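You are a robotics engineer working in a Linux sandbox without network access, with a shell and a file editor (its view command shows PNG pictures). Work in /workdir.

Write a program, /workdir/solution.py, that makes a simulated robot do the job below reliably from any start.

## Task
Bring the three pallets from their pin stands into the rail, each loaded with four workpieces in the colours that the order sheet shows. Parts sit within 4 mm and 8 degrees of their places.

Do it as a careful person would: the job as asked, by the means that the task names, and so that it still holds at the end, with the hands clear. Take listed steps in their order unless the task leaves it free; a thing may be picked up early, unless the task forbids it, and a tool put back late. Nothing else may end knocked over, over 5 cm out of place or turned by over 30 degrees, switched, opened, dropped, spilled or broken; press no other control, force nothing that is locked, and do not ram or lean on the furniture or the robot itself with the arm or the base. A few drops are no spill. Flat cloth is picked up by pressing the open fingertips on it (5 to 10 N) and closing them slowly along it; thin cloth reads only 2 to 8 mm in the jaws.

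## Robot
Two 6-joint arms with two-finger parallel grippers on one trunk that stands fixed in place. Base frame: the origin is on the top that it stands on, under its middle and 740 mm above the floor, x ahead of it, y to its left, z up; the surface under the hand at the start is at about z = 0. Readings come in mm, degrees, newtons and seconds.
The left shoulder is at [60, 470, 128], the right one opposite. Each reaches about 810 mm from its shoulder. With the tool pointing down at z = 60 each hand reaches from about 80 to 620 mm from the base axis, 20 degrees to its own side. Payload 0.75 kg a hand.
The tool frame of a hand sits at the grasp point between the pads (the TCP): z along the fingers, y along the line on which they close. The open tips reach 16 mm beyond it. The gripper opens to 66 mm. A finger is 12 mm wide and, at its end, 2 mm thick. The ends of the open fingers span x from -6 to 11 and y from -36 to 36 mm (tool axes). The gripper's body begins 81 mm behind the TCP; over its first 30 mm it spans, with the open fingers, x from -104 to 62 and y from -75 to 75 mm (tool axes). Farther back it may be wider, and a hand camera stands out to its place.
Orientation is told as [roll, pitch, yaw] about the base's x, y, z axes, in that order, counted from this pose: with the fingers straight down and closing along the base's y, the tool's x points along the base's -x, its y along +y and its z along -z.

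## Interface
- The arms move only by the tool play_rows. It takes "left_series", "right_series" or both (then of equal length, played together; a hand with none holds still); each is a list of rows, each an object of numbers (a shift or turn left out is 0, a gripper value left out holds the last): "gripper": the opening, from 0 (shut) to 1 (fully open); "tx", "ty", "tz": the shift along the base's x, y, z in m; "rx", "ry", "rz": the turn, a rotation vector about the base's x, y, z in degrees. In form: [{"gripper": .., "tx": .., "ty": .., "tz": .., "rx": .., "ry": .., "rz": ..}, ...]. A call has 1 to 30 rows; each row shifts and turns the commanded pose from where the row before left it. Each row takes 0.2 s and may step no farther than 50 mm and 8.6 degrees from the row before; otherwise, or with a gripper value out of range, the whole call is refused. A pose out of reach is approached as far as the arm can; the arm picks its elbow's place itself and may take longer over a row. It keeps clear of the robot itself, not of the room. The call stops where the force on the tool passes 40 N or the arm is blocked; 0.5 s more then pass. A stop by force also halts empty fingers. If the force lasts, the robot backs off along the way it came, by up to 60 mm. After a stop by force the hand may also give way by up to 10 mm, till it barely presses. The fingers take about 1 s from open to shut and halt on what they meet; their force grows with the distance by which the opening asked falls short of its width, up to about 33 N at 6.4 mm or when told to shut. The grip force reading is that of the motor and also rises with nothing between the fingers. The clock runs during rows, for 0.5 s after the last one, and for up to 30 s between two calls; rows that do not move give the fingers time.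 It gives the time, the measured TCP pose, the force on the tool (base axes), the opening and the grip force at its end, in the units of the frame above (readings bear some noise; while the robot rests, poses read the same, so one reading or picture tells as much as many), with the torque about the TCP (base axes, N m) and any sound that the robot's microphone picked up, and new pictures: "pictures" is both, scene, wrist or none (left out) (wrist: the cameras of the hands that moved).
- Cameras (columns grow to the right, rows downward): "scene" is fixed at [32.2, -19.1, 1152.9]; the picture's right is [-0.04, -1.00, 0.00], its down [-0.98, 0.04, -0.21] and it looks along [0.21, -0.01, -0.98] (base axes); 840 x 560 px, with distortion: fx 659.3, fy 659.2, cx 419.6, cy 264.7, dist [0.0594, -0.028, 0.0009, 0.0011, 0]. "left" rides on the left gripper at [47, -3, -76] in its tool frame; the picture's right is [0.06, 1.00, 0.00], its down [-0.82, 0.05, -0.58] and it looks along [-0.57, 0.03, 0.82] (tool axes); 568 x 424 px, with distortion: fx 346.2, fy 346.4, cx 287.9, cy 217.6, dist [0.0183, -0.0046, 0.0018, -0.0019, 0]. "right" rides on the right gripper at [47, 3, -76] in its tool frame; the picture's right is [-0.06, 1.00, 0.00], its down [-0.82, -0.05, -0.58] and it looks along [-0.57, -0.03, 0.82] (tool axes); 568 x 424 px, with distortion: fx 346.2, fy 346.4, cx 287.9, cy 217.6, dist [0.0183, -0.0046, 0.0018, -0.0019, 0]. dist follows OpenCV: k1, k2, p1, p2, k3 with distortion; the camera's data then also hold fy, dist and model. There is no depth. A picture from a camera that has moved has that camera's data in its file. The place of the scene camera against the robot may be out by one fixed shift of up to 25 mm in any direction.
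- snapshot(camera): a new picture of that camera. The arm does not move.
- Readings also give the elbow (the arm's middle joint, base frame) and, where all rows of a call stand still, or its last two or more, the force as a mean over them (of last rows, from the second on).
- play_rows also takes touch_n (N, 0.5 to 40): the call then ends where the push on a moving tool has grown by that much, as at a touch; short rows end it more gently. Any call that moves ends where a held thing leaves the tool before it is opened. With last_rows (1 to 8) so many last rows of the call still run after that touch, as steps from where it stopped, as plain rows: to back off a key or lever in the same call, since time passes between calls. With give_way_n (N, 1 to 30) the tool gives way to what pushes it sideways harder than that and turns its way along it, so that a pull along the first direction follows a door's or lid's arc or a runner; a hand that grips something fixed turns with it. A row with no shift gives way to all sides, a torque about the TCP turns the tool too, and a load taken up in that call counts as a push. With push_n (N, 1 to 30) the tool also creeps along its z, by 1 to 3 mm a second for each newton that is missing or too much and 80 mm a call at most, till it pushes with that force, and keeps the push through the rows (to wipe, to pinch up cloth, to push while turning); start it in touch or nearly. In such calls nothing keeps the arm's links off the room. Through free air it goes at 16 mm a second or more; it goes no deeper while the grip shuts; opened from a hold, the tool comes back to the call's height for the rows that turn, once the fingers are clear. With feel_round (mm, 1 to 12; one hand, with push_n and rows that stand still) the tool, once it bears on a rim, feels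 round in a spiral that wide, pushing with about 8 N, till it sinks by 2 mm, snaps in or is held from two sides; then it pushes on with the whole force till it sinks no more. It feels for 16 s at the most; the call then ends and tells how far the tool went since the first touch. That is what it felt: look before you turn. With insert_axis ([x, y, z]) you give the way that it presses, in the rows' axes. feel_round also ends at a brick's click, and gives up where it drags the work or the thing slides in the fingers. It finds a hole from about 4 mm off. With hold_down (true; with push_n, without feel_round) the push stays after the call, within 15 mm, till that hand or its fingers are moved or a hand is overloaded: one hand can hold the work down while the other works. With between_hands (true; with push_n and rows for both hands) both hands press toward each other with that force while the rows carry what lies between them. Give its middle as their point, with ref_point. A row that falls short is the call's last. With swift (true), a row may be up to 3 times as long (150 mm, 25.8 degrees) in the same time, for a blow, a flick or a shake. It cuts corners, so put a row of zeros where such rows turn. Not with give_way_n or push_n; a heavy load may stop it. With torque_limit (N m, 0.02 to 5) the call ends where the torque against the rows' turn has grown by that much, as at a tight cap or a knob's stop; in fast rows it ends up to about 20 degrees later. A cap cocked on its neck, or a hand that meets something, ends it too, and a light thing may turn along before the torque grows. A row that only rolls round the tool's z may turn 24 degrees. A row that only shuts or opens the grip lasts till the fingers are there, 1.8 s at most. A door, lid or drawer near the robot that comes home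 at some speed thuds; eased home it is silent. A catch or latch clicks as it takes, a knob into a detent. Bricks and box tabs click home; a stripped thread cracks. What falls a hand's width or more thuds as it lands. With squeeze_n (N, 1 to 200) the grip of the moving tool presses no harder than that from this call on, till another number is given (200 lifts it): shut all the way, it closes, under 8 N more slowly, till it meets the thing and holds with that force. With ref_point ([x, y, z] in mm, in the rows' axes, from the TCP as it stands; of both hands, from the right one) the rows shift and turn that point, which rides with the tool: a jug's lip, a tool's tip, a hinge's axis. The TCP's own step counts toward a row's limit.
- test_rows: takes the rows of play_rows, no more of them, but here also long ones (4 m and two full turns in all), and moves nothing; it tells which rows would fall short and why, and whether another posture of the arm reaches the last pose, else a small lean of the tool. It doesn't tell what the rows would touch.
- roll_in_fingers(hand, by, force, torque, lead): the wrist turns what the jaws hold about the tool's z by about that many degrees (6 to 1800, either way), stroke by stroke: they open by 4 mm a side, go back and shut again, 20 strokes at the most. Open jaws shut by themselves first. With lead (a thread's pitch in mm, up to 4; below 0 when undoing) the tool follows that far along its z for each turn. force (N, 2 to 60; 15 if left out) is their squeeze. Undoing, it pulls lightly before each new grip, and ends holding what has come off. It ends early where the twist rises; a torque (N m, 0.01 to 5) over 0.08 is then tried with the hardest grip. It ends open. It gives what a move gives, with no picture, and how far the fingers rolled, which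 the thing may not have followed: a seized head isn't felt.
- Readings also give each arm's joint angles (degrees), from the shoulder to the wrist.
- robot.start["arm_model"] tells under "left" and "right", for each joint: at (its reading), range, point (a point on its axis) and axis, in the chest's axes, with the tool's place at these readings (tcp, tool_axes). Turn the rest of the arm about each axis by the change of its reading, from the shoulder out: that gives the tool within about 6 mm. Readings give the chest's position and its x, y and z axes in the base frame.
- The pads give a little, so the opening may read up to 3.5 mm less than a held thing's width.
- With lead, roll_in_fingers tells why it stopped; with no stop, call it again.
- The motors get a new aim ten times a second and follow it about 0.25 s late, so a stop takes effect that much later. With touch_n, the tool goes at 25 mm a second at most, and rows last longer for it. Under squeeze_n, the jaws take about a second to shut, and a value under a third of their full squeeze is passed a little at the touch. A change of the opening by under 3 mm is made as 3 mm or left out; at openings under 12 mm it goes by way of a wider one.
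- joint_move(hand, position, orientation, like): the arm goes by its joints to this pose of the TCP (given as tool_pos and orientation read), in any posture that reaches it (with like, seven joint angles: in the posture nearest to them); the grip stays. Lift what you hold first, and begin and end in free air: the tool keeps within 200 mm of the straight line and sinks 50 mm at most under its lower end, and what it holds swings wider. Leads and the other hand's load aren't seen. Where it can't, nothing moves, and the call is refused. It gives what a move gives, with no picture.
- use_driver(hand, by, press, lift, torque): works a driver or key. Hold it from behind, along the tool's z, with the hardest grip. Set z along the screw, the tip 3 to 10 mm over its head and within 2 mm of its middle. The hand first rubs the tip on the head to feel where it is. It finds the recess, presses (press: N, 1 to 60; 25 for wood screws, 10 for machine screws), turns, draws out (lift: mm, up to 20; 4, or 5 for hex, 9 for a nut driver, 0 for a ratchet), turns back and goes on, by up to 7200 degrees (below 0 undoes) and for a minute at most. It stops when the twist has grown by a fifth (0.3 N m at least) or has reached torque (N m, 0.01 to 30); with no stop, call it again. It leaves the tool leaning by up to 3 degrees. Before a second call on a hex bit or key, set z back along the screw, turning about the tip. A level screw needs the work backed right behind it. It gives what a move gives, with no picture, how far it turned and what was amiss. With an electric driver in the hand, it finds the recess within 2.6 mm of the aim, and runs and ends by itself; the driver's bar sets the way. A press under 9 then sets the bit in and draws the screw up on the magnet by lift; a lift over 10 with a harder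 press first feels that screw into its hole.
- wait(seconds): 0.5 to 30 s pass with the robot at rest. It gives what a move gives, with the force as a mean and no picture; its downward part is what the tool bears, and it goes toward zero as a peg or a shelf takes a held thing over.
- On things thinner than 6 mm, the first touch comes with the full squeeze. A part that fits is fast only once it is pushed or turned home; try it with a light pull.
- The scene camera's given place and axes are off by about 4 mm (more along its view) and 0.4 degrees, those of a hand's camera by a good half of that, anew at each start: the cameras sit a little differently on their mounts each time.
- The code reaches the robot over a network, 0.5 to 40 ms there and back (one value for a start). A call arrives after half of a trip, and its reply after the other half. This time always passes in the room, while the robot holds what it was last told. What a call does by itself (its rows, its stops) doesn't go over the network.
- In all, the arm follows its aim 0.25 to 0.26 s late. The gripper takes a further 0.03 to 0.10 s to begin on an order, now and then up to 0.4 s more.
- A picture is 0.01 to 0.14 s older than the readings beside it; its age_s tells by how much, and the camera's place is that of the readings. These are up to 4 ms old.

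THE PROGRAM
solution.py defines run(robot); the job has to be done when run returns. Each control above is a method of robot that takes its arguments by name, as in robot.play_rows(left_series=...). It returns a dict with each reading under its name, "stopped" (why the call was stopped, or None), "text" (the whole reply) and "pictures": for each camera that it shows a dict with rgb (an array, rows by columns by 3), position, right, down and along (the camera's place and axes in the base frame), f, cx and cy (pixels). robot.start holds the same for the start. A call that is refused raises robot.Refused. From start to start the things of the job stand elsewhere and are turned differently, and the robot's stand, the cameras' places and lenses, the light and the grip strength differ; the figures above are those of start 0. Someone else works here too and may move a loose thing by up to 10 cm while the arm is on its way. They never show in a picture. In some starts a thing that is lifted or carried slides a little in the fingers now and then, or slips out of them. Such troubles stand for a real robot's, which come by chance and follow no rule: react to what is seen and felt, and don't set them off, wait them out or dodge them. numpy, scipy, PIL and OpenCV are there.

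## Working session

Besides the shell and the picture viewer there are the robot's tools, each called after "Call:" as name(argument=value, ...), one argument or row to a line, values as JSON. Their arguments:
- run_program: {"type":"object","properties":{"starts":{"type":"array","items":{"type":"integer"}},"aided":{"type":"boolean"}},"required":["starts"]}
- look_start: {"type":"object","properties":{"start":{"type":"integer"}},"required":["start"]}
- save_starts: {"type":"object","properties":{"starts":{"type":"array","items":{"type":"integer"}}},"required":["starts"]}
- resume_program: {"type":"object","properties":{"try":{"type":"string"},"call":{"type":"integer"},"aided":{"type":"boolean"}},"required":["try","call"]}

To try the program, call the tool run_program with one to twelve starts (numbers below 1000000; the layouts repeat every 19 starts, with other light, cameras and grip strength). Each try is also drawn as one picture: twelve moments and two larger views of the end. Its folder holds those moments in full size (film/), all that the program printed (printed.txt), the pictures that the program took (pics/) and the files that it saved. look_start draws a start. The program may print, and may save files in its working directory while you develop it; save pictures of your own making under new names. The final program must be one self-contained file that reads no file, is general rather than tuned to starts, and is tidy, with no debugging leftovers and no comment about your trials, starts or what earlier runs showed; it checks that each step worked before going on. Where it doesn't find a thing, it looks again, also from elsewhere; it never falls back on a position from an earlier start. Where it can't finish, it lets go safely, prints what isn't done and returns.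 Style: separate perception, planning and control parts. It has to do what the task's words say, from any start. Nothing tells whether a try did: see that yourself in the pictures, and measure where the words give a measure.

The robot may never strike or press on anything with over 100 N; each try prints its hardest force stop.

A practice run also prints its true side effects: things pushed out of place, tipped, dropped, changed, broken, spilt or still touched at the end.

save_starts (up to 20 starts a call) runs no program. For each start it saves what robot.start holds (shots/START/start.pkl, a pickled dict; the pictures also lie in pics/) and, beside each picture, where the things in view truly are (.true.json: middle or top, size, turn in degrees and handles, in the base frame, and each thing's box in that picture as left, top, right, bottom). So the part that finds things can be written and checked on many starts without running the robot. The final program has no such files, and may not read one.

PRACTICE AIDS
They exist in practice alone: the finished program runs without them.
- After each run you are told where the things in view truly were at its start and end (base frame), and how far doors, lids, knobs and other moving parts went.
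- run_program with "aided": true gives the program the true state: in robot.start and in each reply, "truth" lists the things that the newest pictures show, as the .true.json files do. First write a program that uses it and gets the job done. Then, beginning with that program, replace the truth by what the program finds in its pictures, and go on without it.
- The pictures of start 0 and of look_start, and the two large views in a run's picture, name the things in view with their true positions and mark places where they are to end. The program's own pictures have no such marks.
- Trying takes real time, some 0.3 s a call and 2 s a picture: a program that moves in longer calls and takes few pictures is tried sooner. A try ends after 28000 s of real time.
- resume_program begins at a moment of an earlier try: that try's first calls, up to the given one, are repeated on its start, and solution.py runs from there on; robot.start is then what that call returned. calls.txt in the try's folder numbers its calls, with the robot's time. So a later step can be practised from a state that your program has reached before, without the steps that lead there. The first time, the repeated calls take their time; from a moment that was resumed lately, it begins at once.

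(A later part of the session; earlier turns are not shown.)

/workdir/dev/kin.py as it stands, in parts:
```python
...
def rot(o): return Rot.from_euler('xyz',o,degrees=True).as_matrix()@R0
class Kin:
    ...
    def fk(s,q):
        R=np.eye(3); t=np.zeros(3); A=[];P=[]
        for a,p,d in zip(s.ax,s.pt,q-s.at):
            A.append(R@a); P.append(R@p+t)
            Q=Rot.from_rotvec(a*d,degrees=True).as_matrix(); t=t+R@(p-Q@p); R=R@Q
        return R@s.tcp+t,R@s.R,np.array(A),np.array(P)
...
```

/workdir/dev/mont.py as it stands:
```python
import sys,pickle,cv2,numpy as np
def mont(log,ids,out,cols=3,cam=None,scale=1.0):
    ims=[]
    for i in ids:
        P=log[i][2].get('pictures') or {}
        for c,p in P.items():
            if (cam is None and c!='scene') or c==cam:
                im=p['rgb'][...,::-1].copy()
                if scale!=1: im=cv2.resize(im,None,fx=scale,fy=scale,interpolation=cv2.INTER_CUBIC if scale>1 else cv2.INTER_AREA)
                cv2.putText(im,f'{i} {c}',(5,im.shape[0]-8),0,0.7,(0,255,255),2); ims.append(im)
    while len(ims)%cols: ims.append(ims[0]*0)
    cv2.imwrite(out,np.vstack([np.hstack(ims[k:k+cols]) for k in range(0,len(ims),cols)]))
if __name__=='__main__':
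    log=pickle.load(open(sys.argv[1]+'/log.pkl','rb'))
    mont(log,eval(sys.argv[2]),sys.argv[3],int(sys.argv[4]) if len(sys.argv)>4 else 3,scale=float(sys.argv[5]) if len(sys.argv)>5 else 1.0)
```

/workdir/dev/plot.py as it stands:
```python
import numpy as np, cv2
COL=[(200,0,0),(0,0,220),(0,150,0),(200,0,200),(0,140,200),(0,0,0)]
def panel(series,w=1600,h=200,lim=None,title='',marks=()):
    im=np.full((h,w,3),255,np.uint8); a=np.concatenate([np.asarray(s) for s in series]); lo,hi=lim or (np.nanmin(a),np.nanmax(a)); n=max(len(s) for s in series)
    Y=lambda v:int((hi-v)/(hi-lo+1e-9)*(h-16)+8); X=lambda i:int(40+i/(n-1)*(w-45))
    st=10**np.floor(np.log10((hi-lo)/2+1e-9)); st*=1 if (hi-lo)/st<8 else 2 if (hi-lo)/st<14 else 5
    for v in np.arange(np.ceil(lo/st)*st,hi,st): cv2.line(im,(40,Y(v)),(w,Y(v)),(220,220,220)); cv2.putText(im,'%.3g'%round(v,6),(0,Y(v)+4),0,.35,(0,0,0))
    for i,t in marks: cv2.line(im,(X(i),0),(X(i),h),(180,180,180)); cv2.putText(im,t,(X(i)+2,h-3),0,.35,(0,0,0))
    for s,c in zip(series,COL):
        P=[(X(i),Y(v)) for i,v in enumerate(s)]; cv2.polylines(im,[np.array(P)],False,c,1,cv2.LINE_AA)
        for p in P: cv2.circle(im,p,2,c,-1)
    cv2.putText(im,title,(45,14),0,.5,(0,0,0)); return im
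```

View /workdir/tmp/a.png

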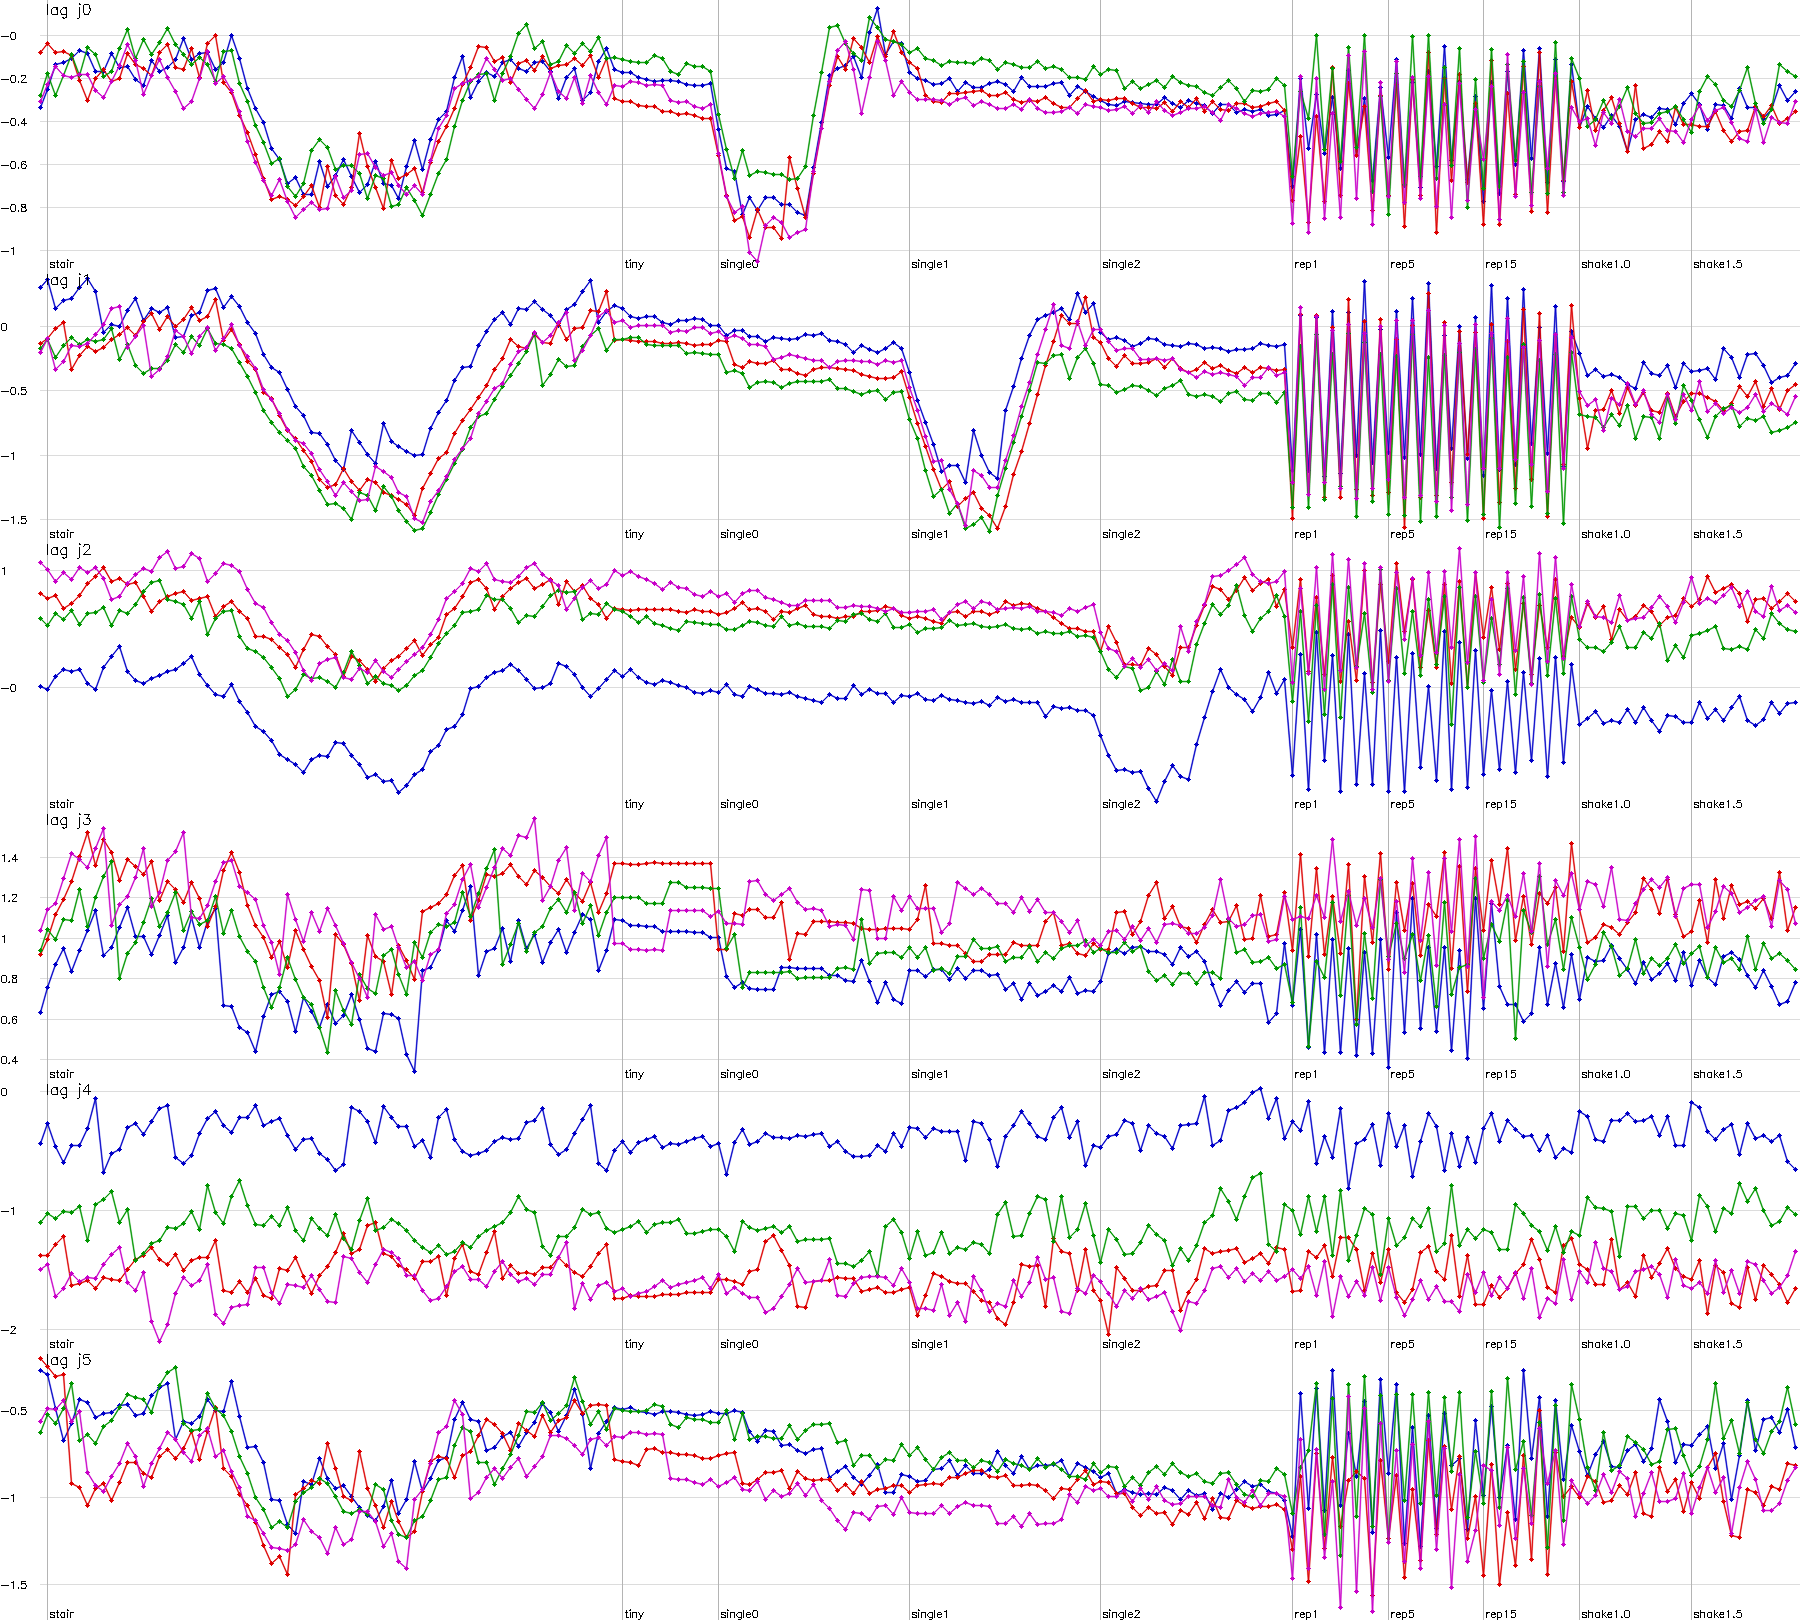

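```bash
cd /workdir; cat > dev/t15.py <<'E'
import sys; sys.path.insert(0,'dev')
from kin import *
from plot import *
np.set_printoptions(precision=2,suppress=True,linewidth=220,floatmode='fixed',sign=' ')
D=pickle.load(open('tmp/fr5.pkl','rb')); S=[]
for (run,h),(Q,C,T) in D.items():
    log=pickle.load(open(f'runs/{run}/log.pkl','rb')); K=Kin(log[0][2],h); T=np.array(T)
    tip=lambda q:(lambda p,R,*_:p+R[:,2]*25)(*K.fk(q))
    E=np.array([tip(q)-tip(c) for q,c in zip(Q,C)]); S.append(E)
    print(run,h)
    for name,idx in[('stair+',np.r_[4:25]),('stair-',np.r_[38:49]),('tiny',np.nonzero(T=='tiny')[0])]+[(t+s,np.nonzero(T==t)[0][k::2]) for t in('rep1','rep5','rep15') for k,s in enumerate('-+')]+[(t,np.nonzero(T==t)[0]) for t in('shake1.0','shake1.5')]:
        print('  %-9s'%name,'mean',E[idx].mean(0),'std',E[idx].std(0,ddof=1),'lagstd',(C-Q)[idx].std(0,ddof=1))
marks=[(i,t) for i,t in enumerate(T) if i and t!=T[i-1]]
cv2.imwrite('tmp/a.png',np.vstack([panel([E[:,j] for E in S],title='xyz'[j],marks=marks,h=330,w=1800) for j in range(3)]))
print(log[40][2]['text'])
E
python dev/t15.py
```

```text
005_start1 left
  stair+    mean [ 2.00  2.00  1.37] std [ 0.60  0.41  0.65] lagstd [ 0.06  0.13  0.11  0.14  0.17  0.08]
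  stair-    mean [-5.15  4.39 -9.25] std [ 0.69  0.61  0.74] lagstd [ 0.08  0.11  0.12  0.15  0.15  0.10]
  tiny      mean [ 1.30  2.51  0.49] std [ 0.34  0.19  0.41] lagstd [ 0.02  0.03  0.06  0.02  0.04  0.01]
  rep1-     mean [ -5.44   4.64 -10.55] std [ 0.47  0.36  0.48] lagstd [ 0.07  0.06  0.10  0.10  0.14  0.12]
  rep1+     mean [ 1.73  0.99  2.28] std [ 0.49  0.38  0.42] lagstd [ 0.05  0.12  0.15  0.04  0.17  0.13]
  rep5-     mean [ -5.81   4.81 -10.13] std [ 0.37  0.31  0.44] lagstd [ 0.06  0.05  0.08  0.08  0.08  0.21]
  rep5+     mean [ 2.16  1.60  1.98] std [ 0.47  0.37  0.34] lagstd [ 0.08  0.15  0.16  0.12  0.19  0.14]
  rep15-    mean [-5.08  4.64 -9.78] std [ 0.49  0.23  0.70] lagstd [ 0.08  0.09  0.05  0.05  0.06  0.13]
  rep15+    mean [ 1.67  1.63  1.59] std [ 0.54  0.41  0.65] lagstd [ 0.06  0.15  0.11  0.21  0.15  0.15]
  shake1.0  mean [-1.20  3.22 -3.45] std [ 0.46  0.62  0.51] lagstd [ 0.06  0.08  0.05  0.07  0.10  0.11]
  shake1.5  mean [-0.90  3.21 -2.89] std [ 0.51  0.45  0.42] lagstd [ 0.06  0.08  0.08  0.08  0.15  0.15]
005_start1 right
  stair+    mean [ 2.68 -2.87  3.66] std [ 0.52  0.54  0.74] lagstd [ 0.08  0.13  0.10  0.12  0.13  0.14]
  stair-    mean [-3.55 -3.83 -7.10] std [ 0.52  0.18  0.39] lagstd [ 0.10  0.10  0.10  0.13  0.15  0.14]
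  tiny      mean [ 0.87 -3.79  2.39] std [ 0.14  0.11  0.10] lagstd [ 0.03  0.01  0.01  0.00  0.02  0.03]
  rep1-     mean [-4.48 -4.13 -7.97] std [ 0.28  0.31  0.23] lagstd [ 0.11  0.08  0.11  0.14  0.16  0.25]
  rep1+     mean [ 2.08 -2.03  4.52] std [ 0.53  0.40  0.38] lagstd [ 0.11  0.07  0.16  0.08  0.18  0.07]
  rep5-     mean [-4.39 -3.97 -7.34] std [ 0.35  0.39  0.54] lagstd [ 0.10  0.18  0.17  0.14  0.20  0.13]
  rep5+     mean [ 2.48 -2.41  4.39] std [ 0.38  0.38  0.22] lagstd [ 0.08  0.12  0.14  0.09  0.17  0.13]
  rep15-    mean [-4.09 -4.07 -7.07] std [ 0.53  0.56  0.76] lagstd [ 0.08  0.16  0.12  0.10  0.23  0.18]
  rep15+    mean [ 2.59 -2.79  3.94] std [ 0.34  0.20  0.28] lagstd [ 0.07  0.11  0.13  0.12  0.18  0.20]
  shake1.0  mean [-0.30 -3.24 -1.00] std [ 0.55  0.57  0.69] lagstd [ 0.10  0.12  0.09  0.10  0.14  0.09]
  shake1.5  mean [ 0.14 -2.79  0.20] std [ 0.50  0.48  0.60] lagstd [ 0.05  0.07  0.10  0.10  0.15  0.14]
005_start5 left
  stair+    mean [ 2.72  2.10  2.16] std [ 0.53  0.38  0.35] lagstd [ 0.07  0.10  0.11  0.13  0.17  0.13]
  stair-    mean [-4.14  3.62 -8.25] std [ 0.45  0.41  0.76] lagstd [ 0.08  0.12  0.10  0.13  0.12  0.09]
  tiny      mean [ 2.33  2.87  1.66] std [ 0.16  0.24  0.41] lagstd [ 0.03  0.05  0.04  0.04  0.04  0.04]
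  rep1-     mean [-4.13  4.26 -9.03] std [ 0.42  0.64  0.64] lagstd [ 0.12  0.08  0.18  0.12  0.14  0.20]
  rep1+     mean [ 2.53  1.95  2.81] std [ 0.55  0.27  0.63] lagstd [ 0.13  0.07  0.15  0.15  0.20  0.19]
  rep5-     mean [-4.25  3.86 -8.82] std [ 0.36  0.42  0.54] lagstd [ 0.09  0.07  0.18  0.10  0.19  0.13]
  rep5+     mean [ 2.64  1.74  2.43] std [ 0.43  0.32  0.29] lagstd [ 0.09  0.07  0.07  0.15  0.13  0.13]
  rep15-    mean [-4.04  4.07 -8.62] std [ 0.36  0.31  0.17] lagstd [ 0.06  0.07  0.09  0.19  0.16  0.15]
  rep15+    mean [ 2.77  1.87  2.31] std [ 0.30  0.49  0.22] lagstd [ 0.07  0.06  0.09  0.09  0.10  0.14]
  shake1.0  mean [-0.52  2.84 -2.50] std [ 0.44  0.62  0.56] lagstd [ 0.06  0.11  0.09  0.07  0.13  0.12]
  shake1.5  mean [ 0.25  2.55 -2.36] std [ 0.61  0.51  0.45] lagstd [ 0.10  0.08  0.09  0.06  0.13  0.16]
005_start5 right
  stair+    mean [ 2.58 -2.32  4.15] std [ 0.49  0.70  0.68] lagstd [ 0.08  0.13  0.11  0.14  0.21  0.13]
  stair-    mean [-3.94 -4.56 -7.41] std [ 0.65  0.42  0.72] lagstd [ 0.07  0.14  0.09  0.13  0.11  0.14]
  tiny      mean [ 1.11 -1.91  4.12] std [ 0.17  0.25  0.43] lagstd [ 0.05  0.03  0.07  0.10  0.05  0.14]
  rep1-     mean [-4.77 -4.80 -7.69] std [ 0.34  0.28  0.28] lagstd [ 0.05  0.05  0.08  0.02  0.06  0.12]
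  rep1+     mean [ 2.56 -2.01  5.03] std [ 0.51  0.14  0.26] lagstd [ 0.10  0.07  0.10  0.13  0.10  0.17]
  rep5-     mean [-4.65 -4.31 -7.24] std [ 0.27  0.26  0.44] lagstd [ 0.04  0.08  0.12  0.08  0.15  0.09]
  rep5+     mean [ 2.61 -2.30  4.90] std [ 0.40  0.27  0.28] lagstd [ 0.08  0.08  0.09  0.12  0.05  0.22]
  rep15-    mean [-4.00 -4.66 -6.33] std [ 0.70  0.54  0.72] lagstd [ 0.11  0.09  0.11  0.19  0.11  0.18]
  rep15+    mean [ 2.19 -2.48  4.17] std [ 0.77  0.46  0.80] lagstd [ 0.08  0.07  0.15  0.07  0.08  0.11]
  shake1.0  mean [-0.03 -3.28 -0.76] std [ 0.46  0.41  0.72] lagstd [ 0.06  0.11  0.09  0.08  0.12  0.08]
  shake1.5  mean [ 0.26 -2.89 -0.40] std [ 0.59  0.61  0.57] lagstd [ 0.06  0.07  0.10  0.08  0.12  0.12]
t: 36.3
left_tool_pos: [243.8, 168.6, 87.9]
left_orientation: [3.6, -0.2, 45.7]
left_wrist_force: [0.1, -2.5, -3.2]
left_moment: [0.04, 0.1, 0.11]
left_finger_gap: 66.1
left_grasp_force: 0.1
left_joint angles: [58.2, 7.0, 0.0, 108.9, 0.8, 67.6, 103.6]
left_elbow: [110.0, 389.2, 419.1]
right_tool_pos: [242.4, -150.1, 88.2]
right_orientation: [-3.8, -0.8, -45.5]
right_wrist_force: [-1.6, 1.1, -3.5]
right_moment: [-0.07, 0.05, -0.16]
right_finger_gap: 66.1
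right_grasp_force: 0.0
right_joint angles: [60.2, 9.8, 0.0, 105.1, 0.3, 69.1, 105.5]
right_elbow: [114.9, -374.9, 414.1]
left joints allow a turn about the tool's z of: [270.0, -70.0]
right joints allow a turn about the tool's z of: [70.0, -280.0]
chest position: [0.2, -0.1, 128.0]
chest axes: [[1.0, 0.0, 0.0], [0.0, 1.0, 0.0], [0.0, 0.0, 1.0]]
```

```bash
cd /workdir; cat > dev/t16.py <<'E'
import sys; sys.path.insert(0,'dev')
from kin import *
from plot import *
np.set_printoptions(precision=2,suppress=True,linewidth=220,floatmode='fixed',sign=' ')
D=pickle.load(open('tmp/fr5.pkl','rb')); S=[]
for (run,h),(Q,C,T) in D.items():
    log=pickle.load(open(f'runs/{run}/log.pkl','rb')); K=Kin(log[0][2],h); T=np.array(T)
    Qr=np.array([np.array(o[h+'_joint angles'])[J6] for n,k,o in log[6:]])
    print(run,h,'ik-read',(Q-Qr).mean(0),(Q-Qr).std(0))
    E=np.array([K.fk(q)[0]-o[h+'_tool_pos'] for q,(n,k,o) in zip(Qr,log[6:])]); print('  fk(read)-pos',E.mean(0),E.std(0))
    E=np.array([Rot.from_matrix(K.fk(q)[1]@rot(o[h+'_orientation']).T).as_rotvec(degrees=True) for q,(n,k,o) in zip(Qr,log[6:])]); print('  fk(read)-ori',E.mean(0),E.std(0))
    E=np.array([K.fk(q)[3][2]-o[h+'_elbow'] for q,(n,k,o) in zip(Qr,log[6:])]); print('  fk(read)-elbow',E.mean(0),E.std(0))
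    E=np.array([K.fk(q)[3][2]-o[h+'_elbow'] for q,(n,k,o) in zip(Q,log[6:])]); print('  fk(ik)-elbow',E.mean(0),E.std(0))
    for name,idx in[('stair+',np.r_[4:25]),('stair-',np.r_[38:49]),('single1',np.nonzero(T=='single1')[0]),('shake',np.nonzero(T=='shake1.5')[0])]:
        print('  ',name,(C-Qr)[idx].std(0),(C-Q)[idx].std(0))
print(np.c_[Qr,Q,C][100:125])
print(log[0][2]['pictures']['left']['position'],log[0][2]['pictures']['left']['right'])
E
python dev/t16.py
```

```text
005_start1 left ik-read [ 0.01 -0.00  0.01  0.01 -0.00  0.01] [ 0.04  0.04  0.04  0.04  0.05  0.05]
  fk(read)-pos [ 0.11 -0.02  0.04] [ 0.22  0.22  0.23]
  fk(read)-ori [-0.00 -0.01 -0.00] [ 0.05  0.04  0.05]
  fk(read)-elbow [-0.02 -0.04 -0.08] [ 0.32  0.28  0.31]
  fk(ik)-elbow [-0.04 -0.03 -0.07] [ 0.31  0.29  0.30]
   stair+ [ 0.06  0.12  0.09  0.13  0.15  0.08] [ 0.06  0.13  0.11  0.13  0.16  0.08]
   stair- [ 0.07  0.10  0.14  0.14  0.14  0.09] [ 0.08  0.10  0.11  0.14  0.15  0.10]
   single1 [ 0.05  0.51  0.03  0.05  0.14  0.05] [ 0.03  0.52  0.05  0.05  0.12  0.04]
   shake [ 0.06  0.07  0.06  0.07  0.13  0.13] [ 0.05  0.08  0.08  0.08  0.15  0.14]
005_start1 right ik-read [ 0.01  0.01 -0.02 -0.01  0.01  0.01] [ 0.04  0.04  0.05  0.04  0.05  0.05]
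  fk(read)-pos [ 0.01 -0.06 -0.04] [ 0.24  0.22  0.25]
  fk(read)-ori [ 0.01  0.01 -0.01] [ 0.06  0.05  0.06]
  fk(read)-elbow [ 0.04  0.03 -0.01] [ 0.33  0.31  0.29]
  fk(ik)-elbow [ 0.04  0.07 -0.02] [ 0.32  0.31  0.29]
   stair+ [ 0.07  0.13  0.10  0.10  0.13  0.12] [ 0.08  0.13  0.10  0.11  0.12  0.13]
   stair- [ 0.08  0.08  0.08  0.11  0.14  0.15] [ 0.09  0.10  0.10  0.12  0.14  0.13]
   single1 [ 0.06  0.58  0.07  0.07  0.18  0.05] [ 0.05  0.57  0.07  0.08  0.19  0.04]
   shake [ 0.05  0.06  0.09  0.10  0.13  0.11] [ 0.05  0.07  0.09  0.09  0.15  0.14]
005_start5 left ik-read [ 0.01 -0.00  0.02  0.00  0.00  0.00] [ 0.04  0.04  0.04  0.04  0.05  0.05]
  fk(read)-pos [ 0.09 -0.06  0.04] [ 0.26  0.21  0.24]
  fk(read)-ori [-0.01 -0.01  0.00] [ 0.05  0.05  0.05]
  fk(read)-elbow [ 0.02 -0.04  0.04] [ 0.34  0.33  0.33]
  fk(ik)-elbow [ 0.00 -0.03  0.04] [ 0.33  0.36  0.32]
   stair+ [ 0.07  0.10  0.10  0.12  0.16  0.13] [ 0.06  0.10  0.11  0.13  0.16  0.12]
   stair- [ 0.07  0.10  0.09  0.12  0.10  0.07] [ 0.08  0.11  0.09  0.12  0.12  0.09]
   single1 [ 0.05  0.51  0.05  0.04  0.17  0.05] [ 0.03  0.51  0.04  0.04  0.17  0.04]
   shake [ 0.08  0.09  0.08  0.05  0.11  0.15] [ 0.09  0.08  0.09  0.06  0.13  0.15]
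005_start5 right ik-read [ 0.00 -0.01  0.02 -0.00 -0.01 -0.01] [ 0.03  0.04  0.05  0.04  0.05  0.05]
  fk(read)-pos [ 0.06  0.06  0.04] [ 0.21  0.21  0.25]
  fk(read)-ori [-0.00 -0.00 -0.02] [ 0.05  0.04  0.05]
  fk(read)-elbow [ 0.06 -0.06 -0.05] [ 0.32  0.35  0.33]
  fk(ik)-elbow [ 0.03 -0.11 -0.03] [ 0.33  0.35  0.32]
   stair+ [ 0.07  0.12  0.08  0.14  0.20  0.15] [ 0.07  0.13  0.10  0.14  0.20  0.12]
   stair- [ 0.08  0.12  0.08  0.14  0.11  0.12] [ 0.07  0.13  0.08  0.12  0.11  0.14]
   single1 [ 0.02  0.52  0.00  0.09  0.13  0.04] [ 0.02  0.51  0.03  0.08  0.14  0.06]
   shake [ 0.06  0.06  0.08  0.07  0.12  0.09] [ 0.06  0.07  0.09  0.08  0.12  0.11]
[[  58.80   10.00  105.50    1.40   68.20  106.40   58.85   10.02  105.51    1.38   68.15  106.43   58.78    9.75  106.19    2.45   66.44  105.30]
 [  59.00   10.00  105.50    1.40   68.20  106.40   59.00   10.01  105.51    1.39   68.17  106.49   58.98    9.75  106.19    2.45   66.44  105.30]
 [  59.40   10.00  105.50    1.40   68.00  106.40   59.34   10.02  105.49    1.46   68.05  106.39   59.18    9.75  106.19    2.45   66.44  105.30]
 [  59.80   10.00  105.50    1.20   68.00  106.40   59.74   10.03  105.50    1.21   68.00  106.40   59.38    9.75  106.19    2.45   66.44  105.30]
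 [  59.80   10.00  105.50    1.20   68.00  106.40   59.77   10.02  105.50    1.22   68.00  106.43   59.58    9.75  106.19    2.45   66.44  105.30]
 [  59.80   10.10  105.50    1.50   68.00  106.40   59.81   10.04  105.52    1.45   68.00  106.36   59.78    9.75  106.19    2.45   66.44  105.30]
 [  60.10   10.10  105.50    1.50   68.00  106.40   60.10   10.01  105.54    1.45   68.01  106.35   59.98    9.75  106.19    2.45   66.44  105.30]
 [  60.50   10.10  105.50    1.30   68.10  106.40   60.46   10.03  105.52    1.24   68.07  106.40   60.18    9.75  106.19    2.45   66.44  105.30]
 [  60.60   10.10  105.50    1.30   67.90  106.40   60.59   10.02  105.55    1.31   67.93  106.31   60.38    9.75  106.19    2.45   66.44  105.30]
 [  60.60   10.10  105.50    1.30   68.10  106.40   60.64   10.02  105.55    1.24   68.05  106.39   60.38    9.55  106.19    2.45   66.44  105.30]
 [  60.70   10.10  105.50    1.30   68.30  106.40   60.68   10.01  105.54    1.31   68.27  106.40   60.38    9.35  106.19    2.45   66.44  105.30]
 [  60.70   10.10  105.50    1.30   68.30  106.40   60.68   10.01  105.54    1.31   68.27  106.40   60.38    9.15  106.19    2.45   66.44  105.30]
 [  60.70   10.00  105.50    1.30   68.30  106.40   60.68   10.00  105.53    1.31   68.28  106.40   60.38    8.95  106.19    2.45   66.44  105.30]
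 [  60.70    9.90  105.50    1.40   68.10  106.40   60.68    9.80  105.61    1.42   68.06  106.35   60.38    8.75  106.19    2.45   66.44  105.30]
 [  60.70    9.90  105.50    1.40   68.30  106.40   60.70    9.82  105.55    1.38   68.32  106.39   60.38    8.55  106.19    2.45   66.44  105.30]
 [  60.70    9.70  105.50    1.20   68.20  106.40   60.68    9.73  105.48    1.18   68.21  106.36   60.38    8.35  106.19    2.45   66.44  105.30]
 [  60.70    9.70  105.50    1.20   68.40  106.40   60.67    9.70  105.45    1.20   68.38  106.34   60.38    8.15  106.19    2.45   66.44  105.30]
 [  60.70    9.10  105.50    1.20   68.10  106.40   60.70    9.07  105.51    1.24   68.00  106.35   60.38    7.95  106.19    2.45   66.44  105.30]
 [  60.70    8.90  105.50    1.20   68.10  106.40   60.69    8.91  105.46    1.20   68.12  106.35   60.38    7.75  106.19    2.45   66.44  105.30]
 [  60.70    8.80  105.50    1.20   68.30  106.40   60.70    8.81  105.48    1.24   68.29  106.36   60.38    7.55  106.19    2.45   66.44  105.30]
 [  60.70    8.60  105.50    1.30   68.30  106.40   60.72    8.60  105.53    1.28   68.23  106.46   60.38    7.35  106.19    2.45   66.44  105.30]
 [  60.70    8.60  105.50    1.30   68.30  106.40   60.72    8.59  105.52    1.28   68.25  106.46   60.38    7.55  106.19    2.45   66.44  105.30]
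 [  60.70    8.60  105.50    1.30   68.00  106.40   60.70    8.60  105.50    1.32   68.03  106.42   60.38    7.75  106.19    2.45   66.44  105.30]
 [  60.70    8.60  105.50    1.30   68.20  106.40   60.72    8.57  105.52    1.25   68.17  106.47   60.38    7.95  106.19    2.45   66.44  105.30]
 [  60.70    8.60  105.50    1.30   68.00  106.40   60.68    8.58  105.50    1.32   68.05  106.40   60.38    8.15  106.19    2.45   66.44  105.30]]
[ 283.60  470.00  320.00] [-0.06  1.00  0.00]
```

```bash
cd /workdir
grep -o "^[0-9]* .*pic.*real [0-9.]*" runs/004_start0/printed.txt | head -3; cat runs/003_start0/printed.txt | cut -c1-70,190-260 | sed -n 20,52p; python dev/mont.py runs/003_start0 "[34,35,37,38,47,49]" tmp/a.png 3
```

```text
right_joint angles: [-14.3, 1.8, 0.0, 92.5, -0.3, 87.4, -14.1]
right_elbow: [127.0, -486.9, 426.0]
left joints allow a turn about the tool's z of: [180.0, -160.0]
chest position: [-0.1, -0.2, 127.9]
chest axes: [[1.0, 0.0, 0.0], [0.0, 1.0, 0.0], [0.0, 0.0, 1.0]]
dict_keys(['stopped', 'text', 't', 'left_tool_pos', 'left_orientation'ft_elbow', 'right_tool_pos', 'right_orientation', 'right_wrist_force', 
2 zero left cmd [306.6 419.9 287.3] [0.2 1.  0. ] err [ 0.3  0.1 -0.2]
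3 tray left cmd [230. 430. 200.] [0 0 0] err [0.6 0.5 1.6] ori [0.1, -
4 wp left cmd [315. 353. 120.] [0 0 0] err [-4.2  3.3  0. ] ori [0.5, 
5 wp left cmd [315. 353.  65.] [0 0 0] err [-0.7  0.8  3.6] ori [0.1, 
6 small left cmd [316. 353.  65.] [0 0 0] err [-1.9  0.9  2.4] ori [0.
7 small left cmd [317. 353.  65.] [0 0 0] err [-3.   1.   1.8] ori [0.
8 small left cmd [318. 353.  65.] [0 0 0] err [-4.   1.   1.4] ori [0.
9 small left cmd [319. 353.  65.] [0 0 0] err [-4.8  1.1  0.6] ori [0.
10 small left cmd [318. 353.  65.] [0 0 0] err [-3.5  1.   0.6] ori [0
11 small left cmd [317. 353.  65.] [0 0 0] err [-2.5  1.   0.6] ori [0
12 small left cmd [316. 353.  65.] [0 0 0] err [-1.5  1.1  0.5] ori [0
13 small left cmd [315. 353.  65.] [0 0 0] err [-1.   1.2 -0.1] ori [0
14 small left cmd [314. 353.  65.] [0 0 0] err [-0.6  1.6 -0.7] ori [0
15 small left cmd [313. 353.  65.] [0 0 0] err [-0.7  1.9 -0.5] ori [0
16 small left cmd [313. 354.  65.] [0 0 0] err [-1.2  1.  -0.4] ori [0
17 small left cmd [313. 355.  65.] [0 0 0] err [-1.4 -0.2 -0.8] ori [0
18 small left cmd [313. 356.  65.] [0 0 0] err [-1.6 -0.7 -0.8] ori [0
19 small left cmd [313. 357.  65.] [0 0 0] err [-1.7 -0.9 -0.6] ori [0
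20 small left cmd [313. 356.  65.] [0 0 0] err [-1.8  0.2 -0.6] ori [0
21 small left cmd [313. 355.  65.] [0 0 0] err [-2.   1.3 -0.7] ori [0
22 small left cmd [313. 354.  65.] [0 0 0] err [-2.1  2.4 -0.7] ori [0
23 small left cmd [313. 353.  65.] [0 0 0] err [-2.3  3.3 -0.6] ori [0
24 small left cmd [313. 352.  65.] [0 0 0] err [-2.8  3.2 -0.6] ori [0
25 small left cmd [313. 351.  65.] [0 0 0] err [-3.1  3.3 -0.5] ori [0
26 up left cmd [315. 353. 200.] [0 0 0] err [-2.9  0.2 -5.3] ori [0.7,
27 pal left cmd [350. 235. 200.] [0 0 0] err [-2.3  3.2 -2.6] ori [0.6
28 pal left cmd [410. 235. 160.] [0 0 0] err [-4.8  1.2 -3.2] ori [0.6
```

View /workdir/tmp/a.png

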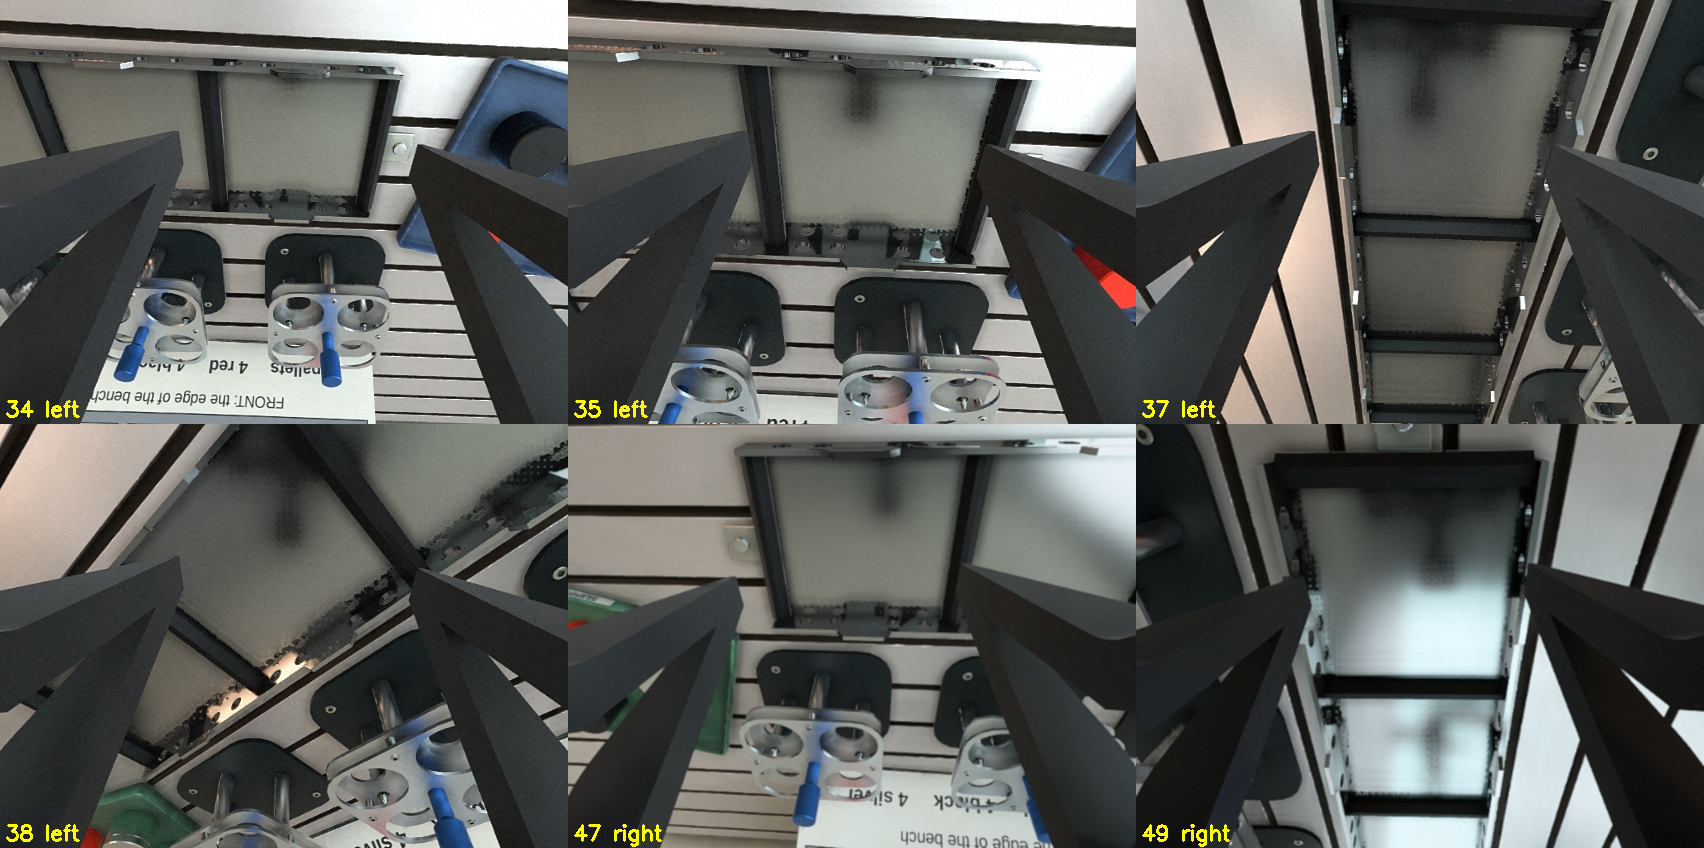

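```bash
cd /workdir; python dev/mont.py runs/004_start0 "[154,157,171,182,185,199,210,213,227,267,270,284]" tmp/a.png 3; python - <<'E'
import json,glob
for i in range(19):
    j=json.load(open(glob.glob(f'/workdir/shots/{i}/pics/*scene*.true.json')[0]))
    if i==0: print(str(j)[:900])
    L=j if isinstance(j,list) else j.get('things',j)
    print(i,[(t.get('middle') or t.get('top')) for t in L if 'pallet' in str(t.get('name',t))])
E
```

```text
{'time_s': 0.0, 'things': [{'name': 'practice pallet', 'centre': [410.0, 235.0, 82.0], 'size': [104.0, 104.0, 56.0], 'yaw': -90.0, 'tilt': 0, 'foot_top_z': [54.0, 110.0], 'box': [227, 152, 290, 214]}, {'name': 'practice pallet', 'centre': [410.0, 75.0, 82.0], 'size': [104.0, 104.0, 56.0], 'yaw': -90.0, 'tilt': 0, 'foot_top_z': [54.0, 110.0], 'box': [322, 149, 384, 210]}, {'name': 'practice pallet', 'centre': [410.0, -85.0, 82.0], 'size': [104.0, 104.0, 56.0], 'yaw': -90.0, 'tilt': 0, 'foot_top_z': [54.0, 110.0], 'box': [415, 146, 478, 207]}, {'name': 'tall red workpiece', 'centre': [329.0, 421.0, 19.0], 'size': [40.0, 40.0, 30.0], 'yaw': 79.0, 'tilt': 0, 'foot_top_z': [4.0, 34.0], 'box': [141, 226, 171, 252]}, {'name': 'tall silver workpiece', 'centre': [274.0, 504.0, 19.0], 'size': [40.0, 40.0, 30.0], 'yaw': 79.0, 'tilt': 0, 'foot_top_z': [4.0, 34.0], 'box': [89, 259, 121, 285]}, {'name
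0 [None, None, None]
1 [None, None, None]
2 [None, None, None]
3 [None, None, None]
4 [None, None, None]
5 [None, None, None]
6 [None, None, None]
7 [None, None, None]
8 [None, None, None]
9 [None, None, None]
10 [None, None, None]
11 [None, None, None]
12 [None, None, None]
13 [None, None, None]
14 [None, None, None]
15 [None, None, None]
16 [None, None, None]
17 [None, None, None]
18 [None, None, None]
```

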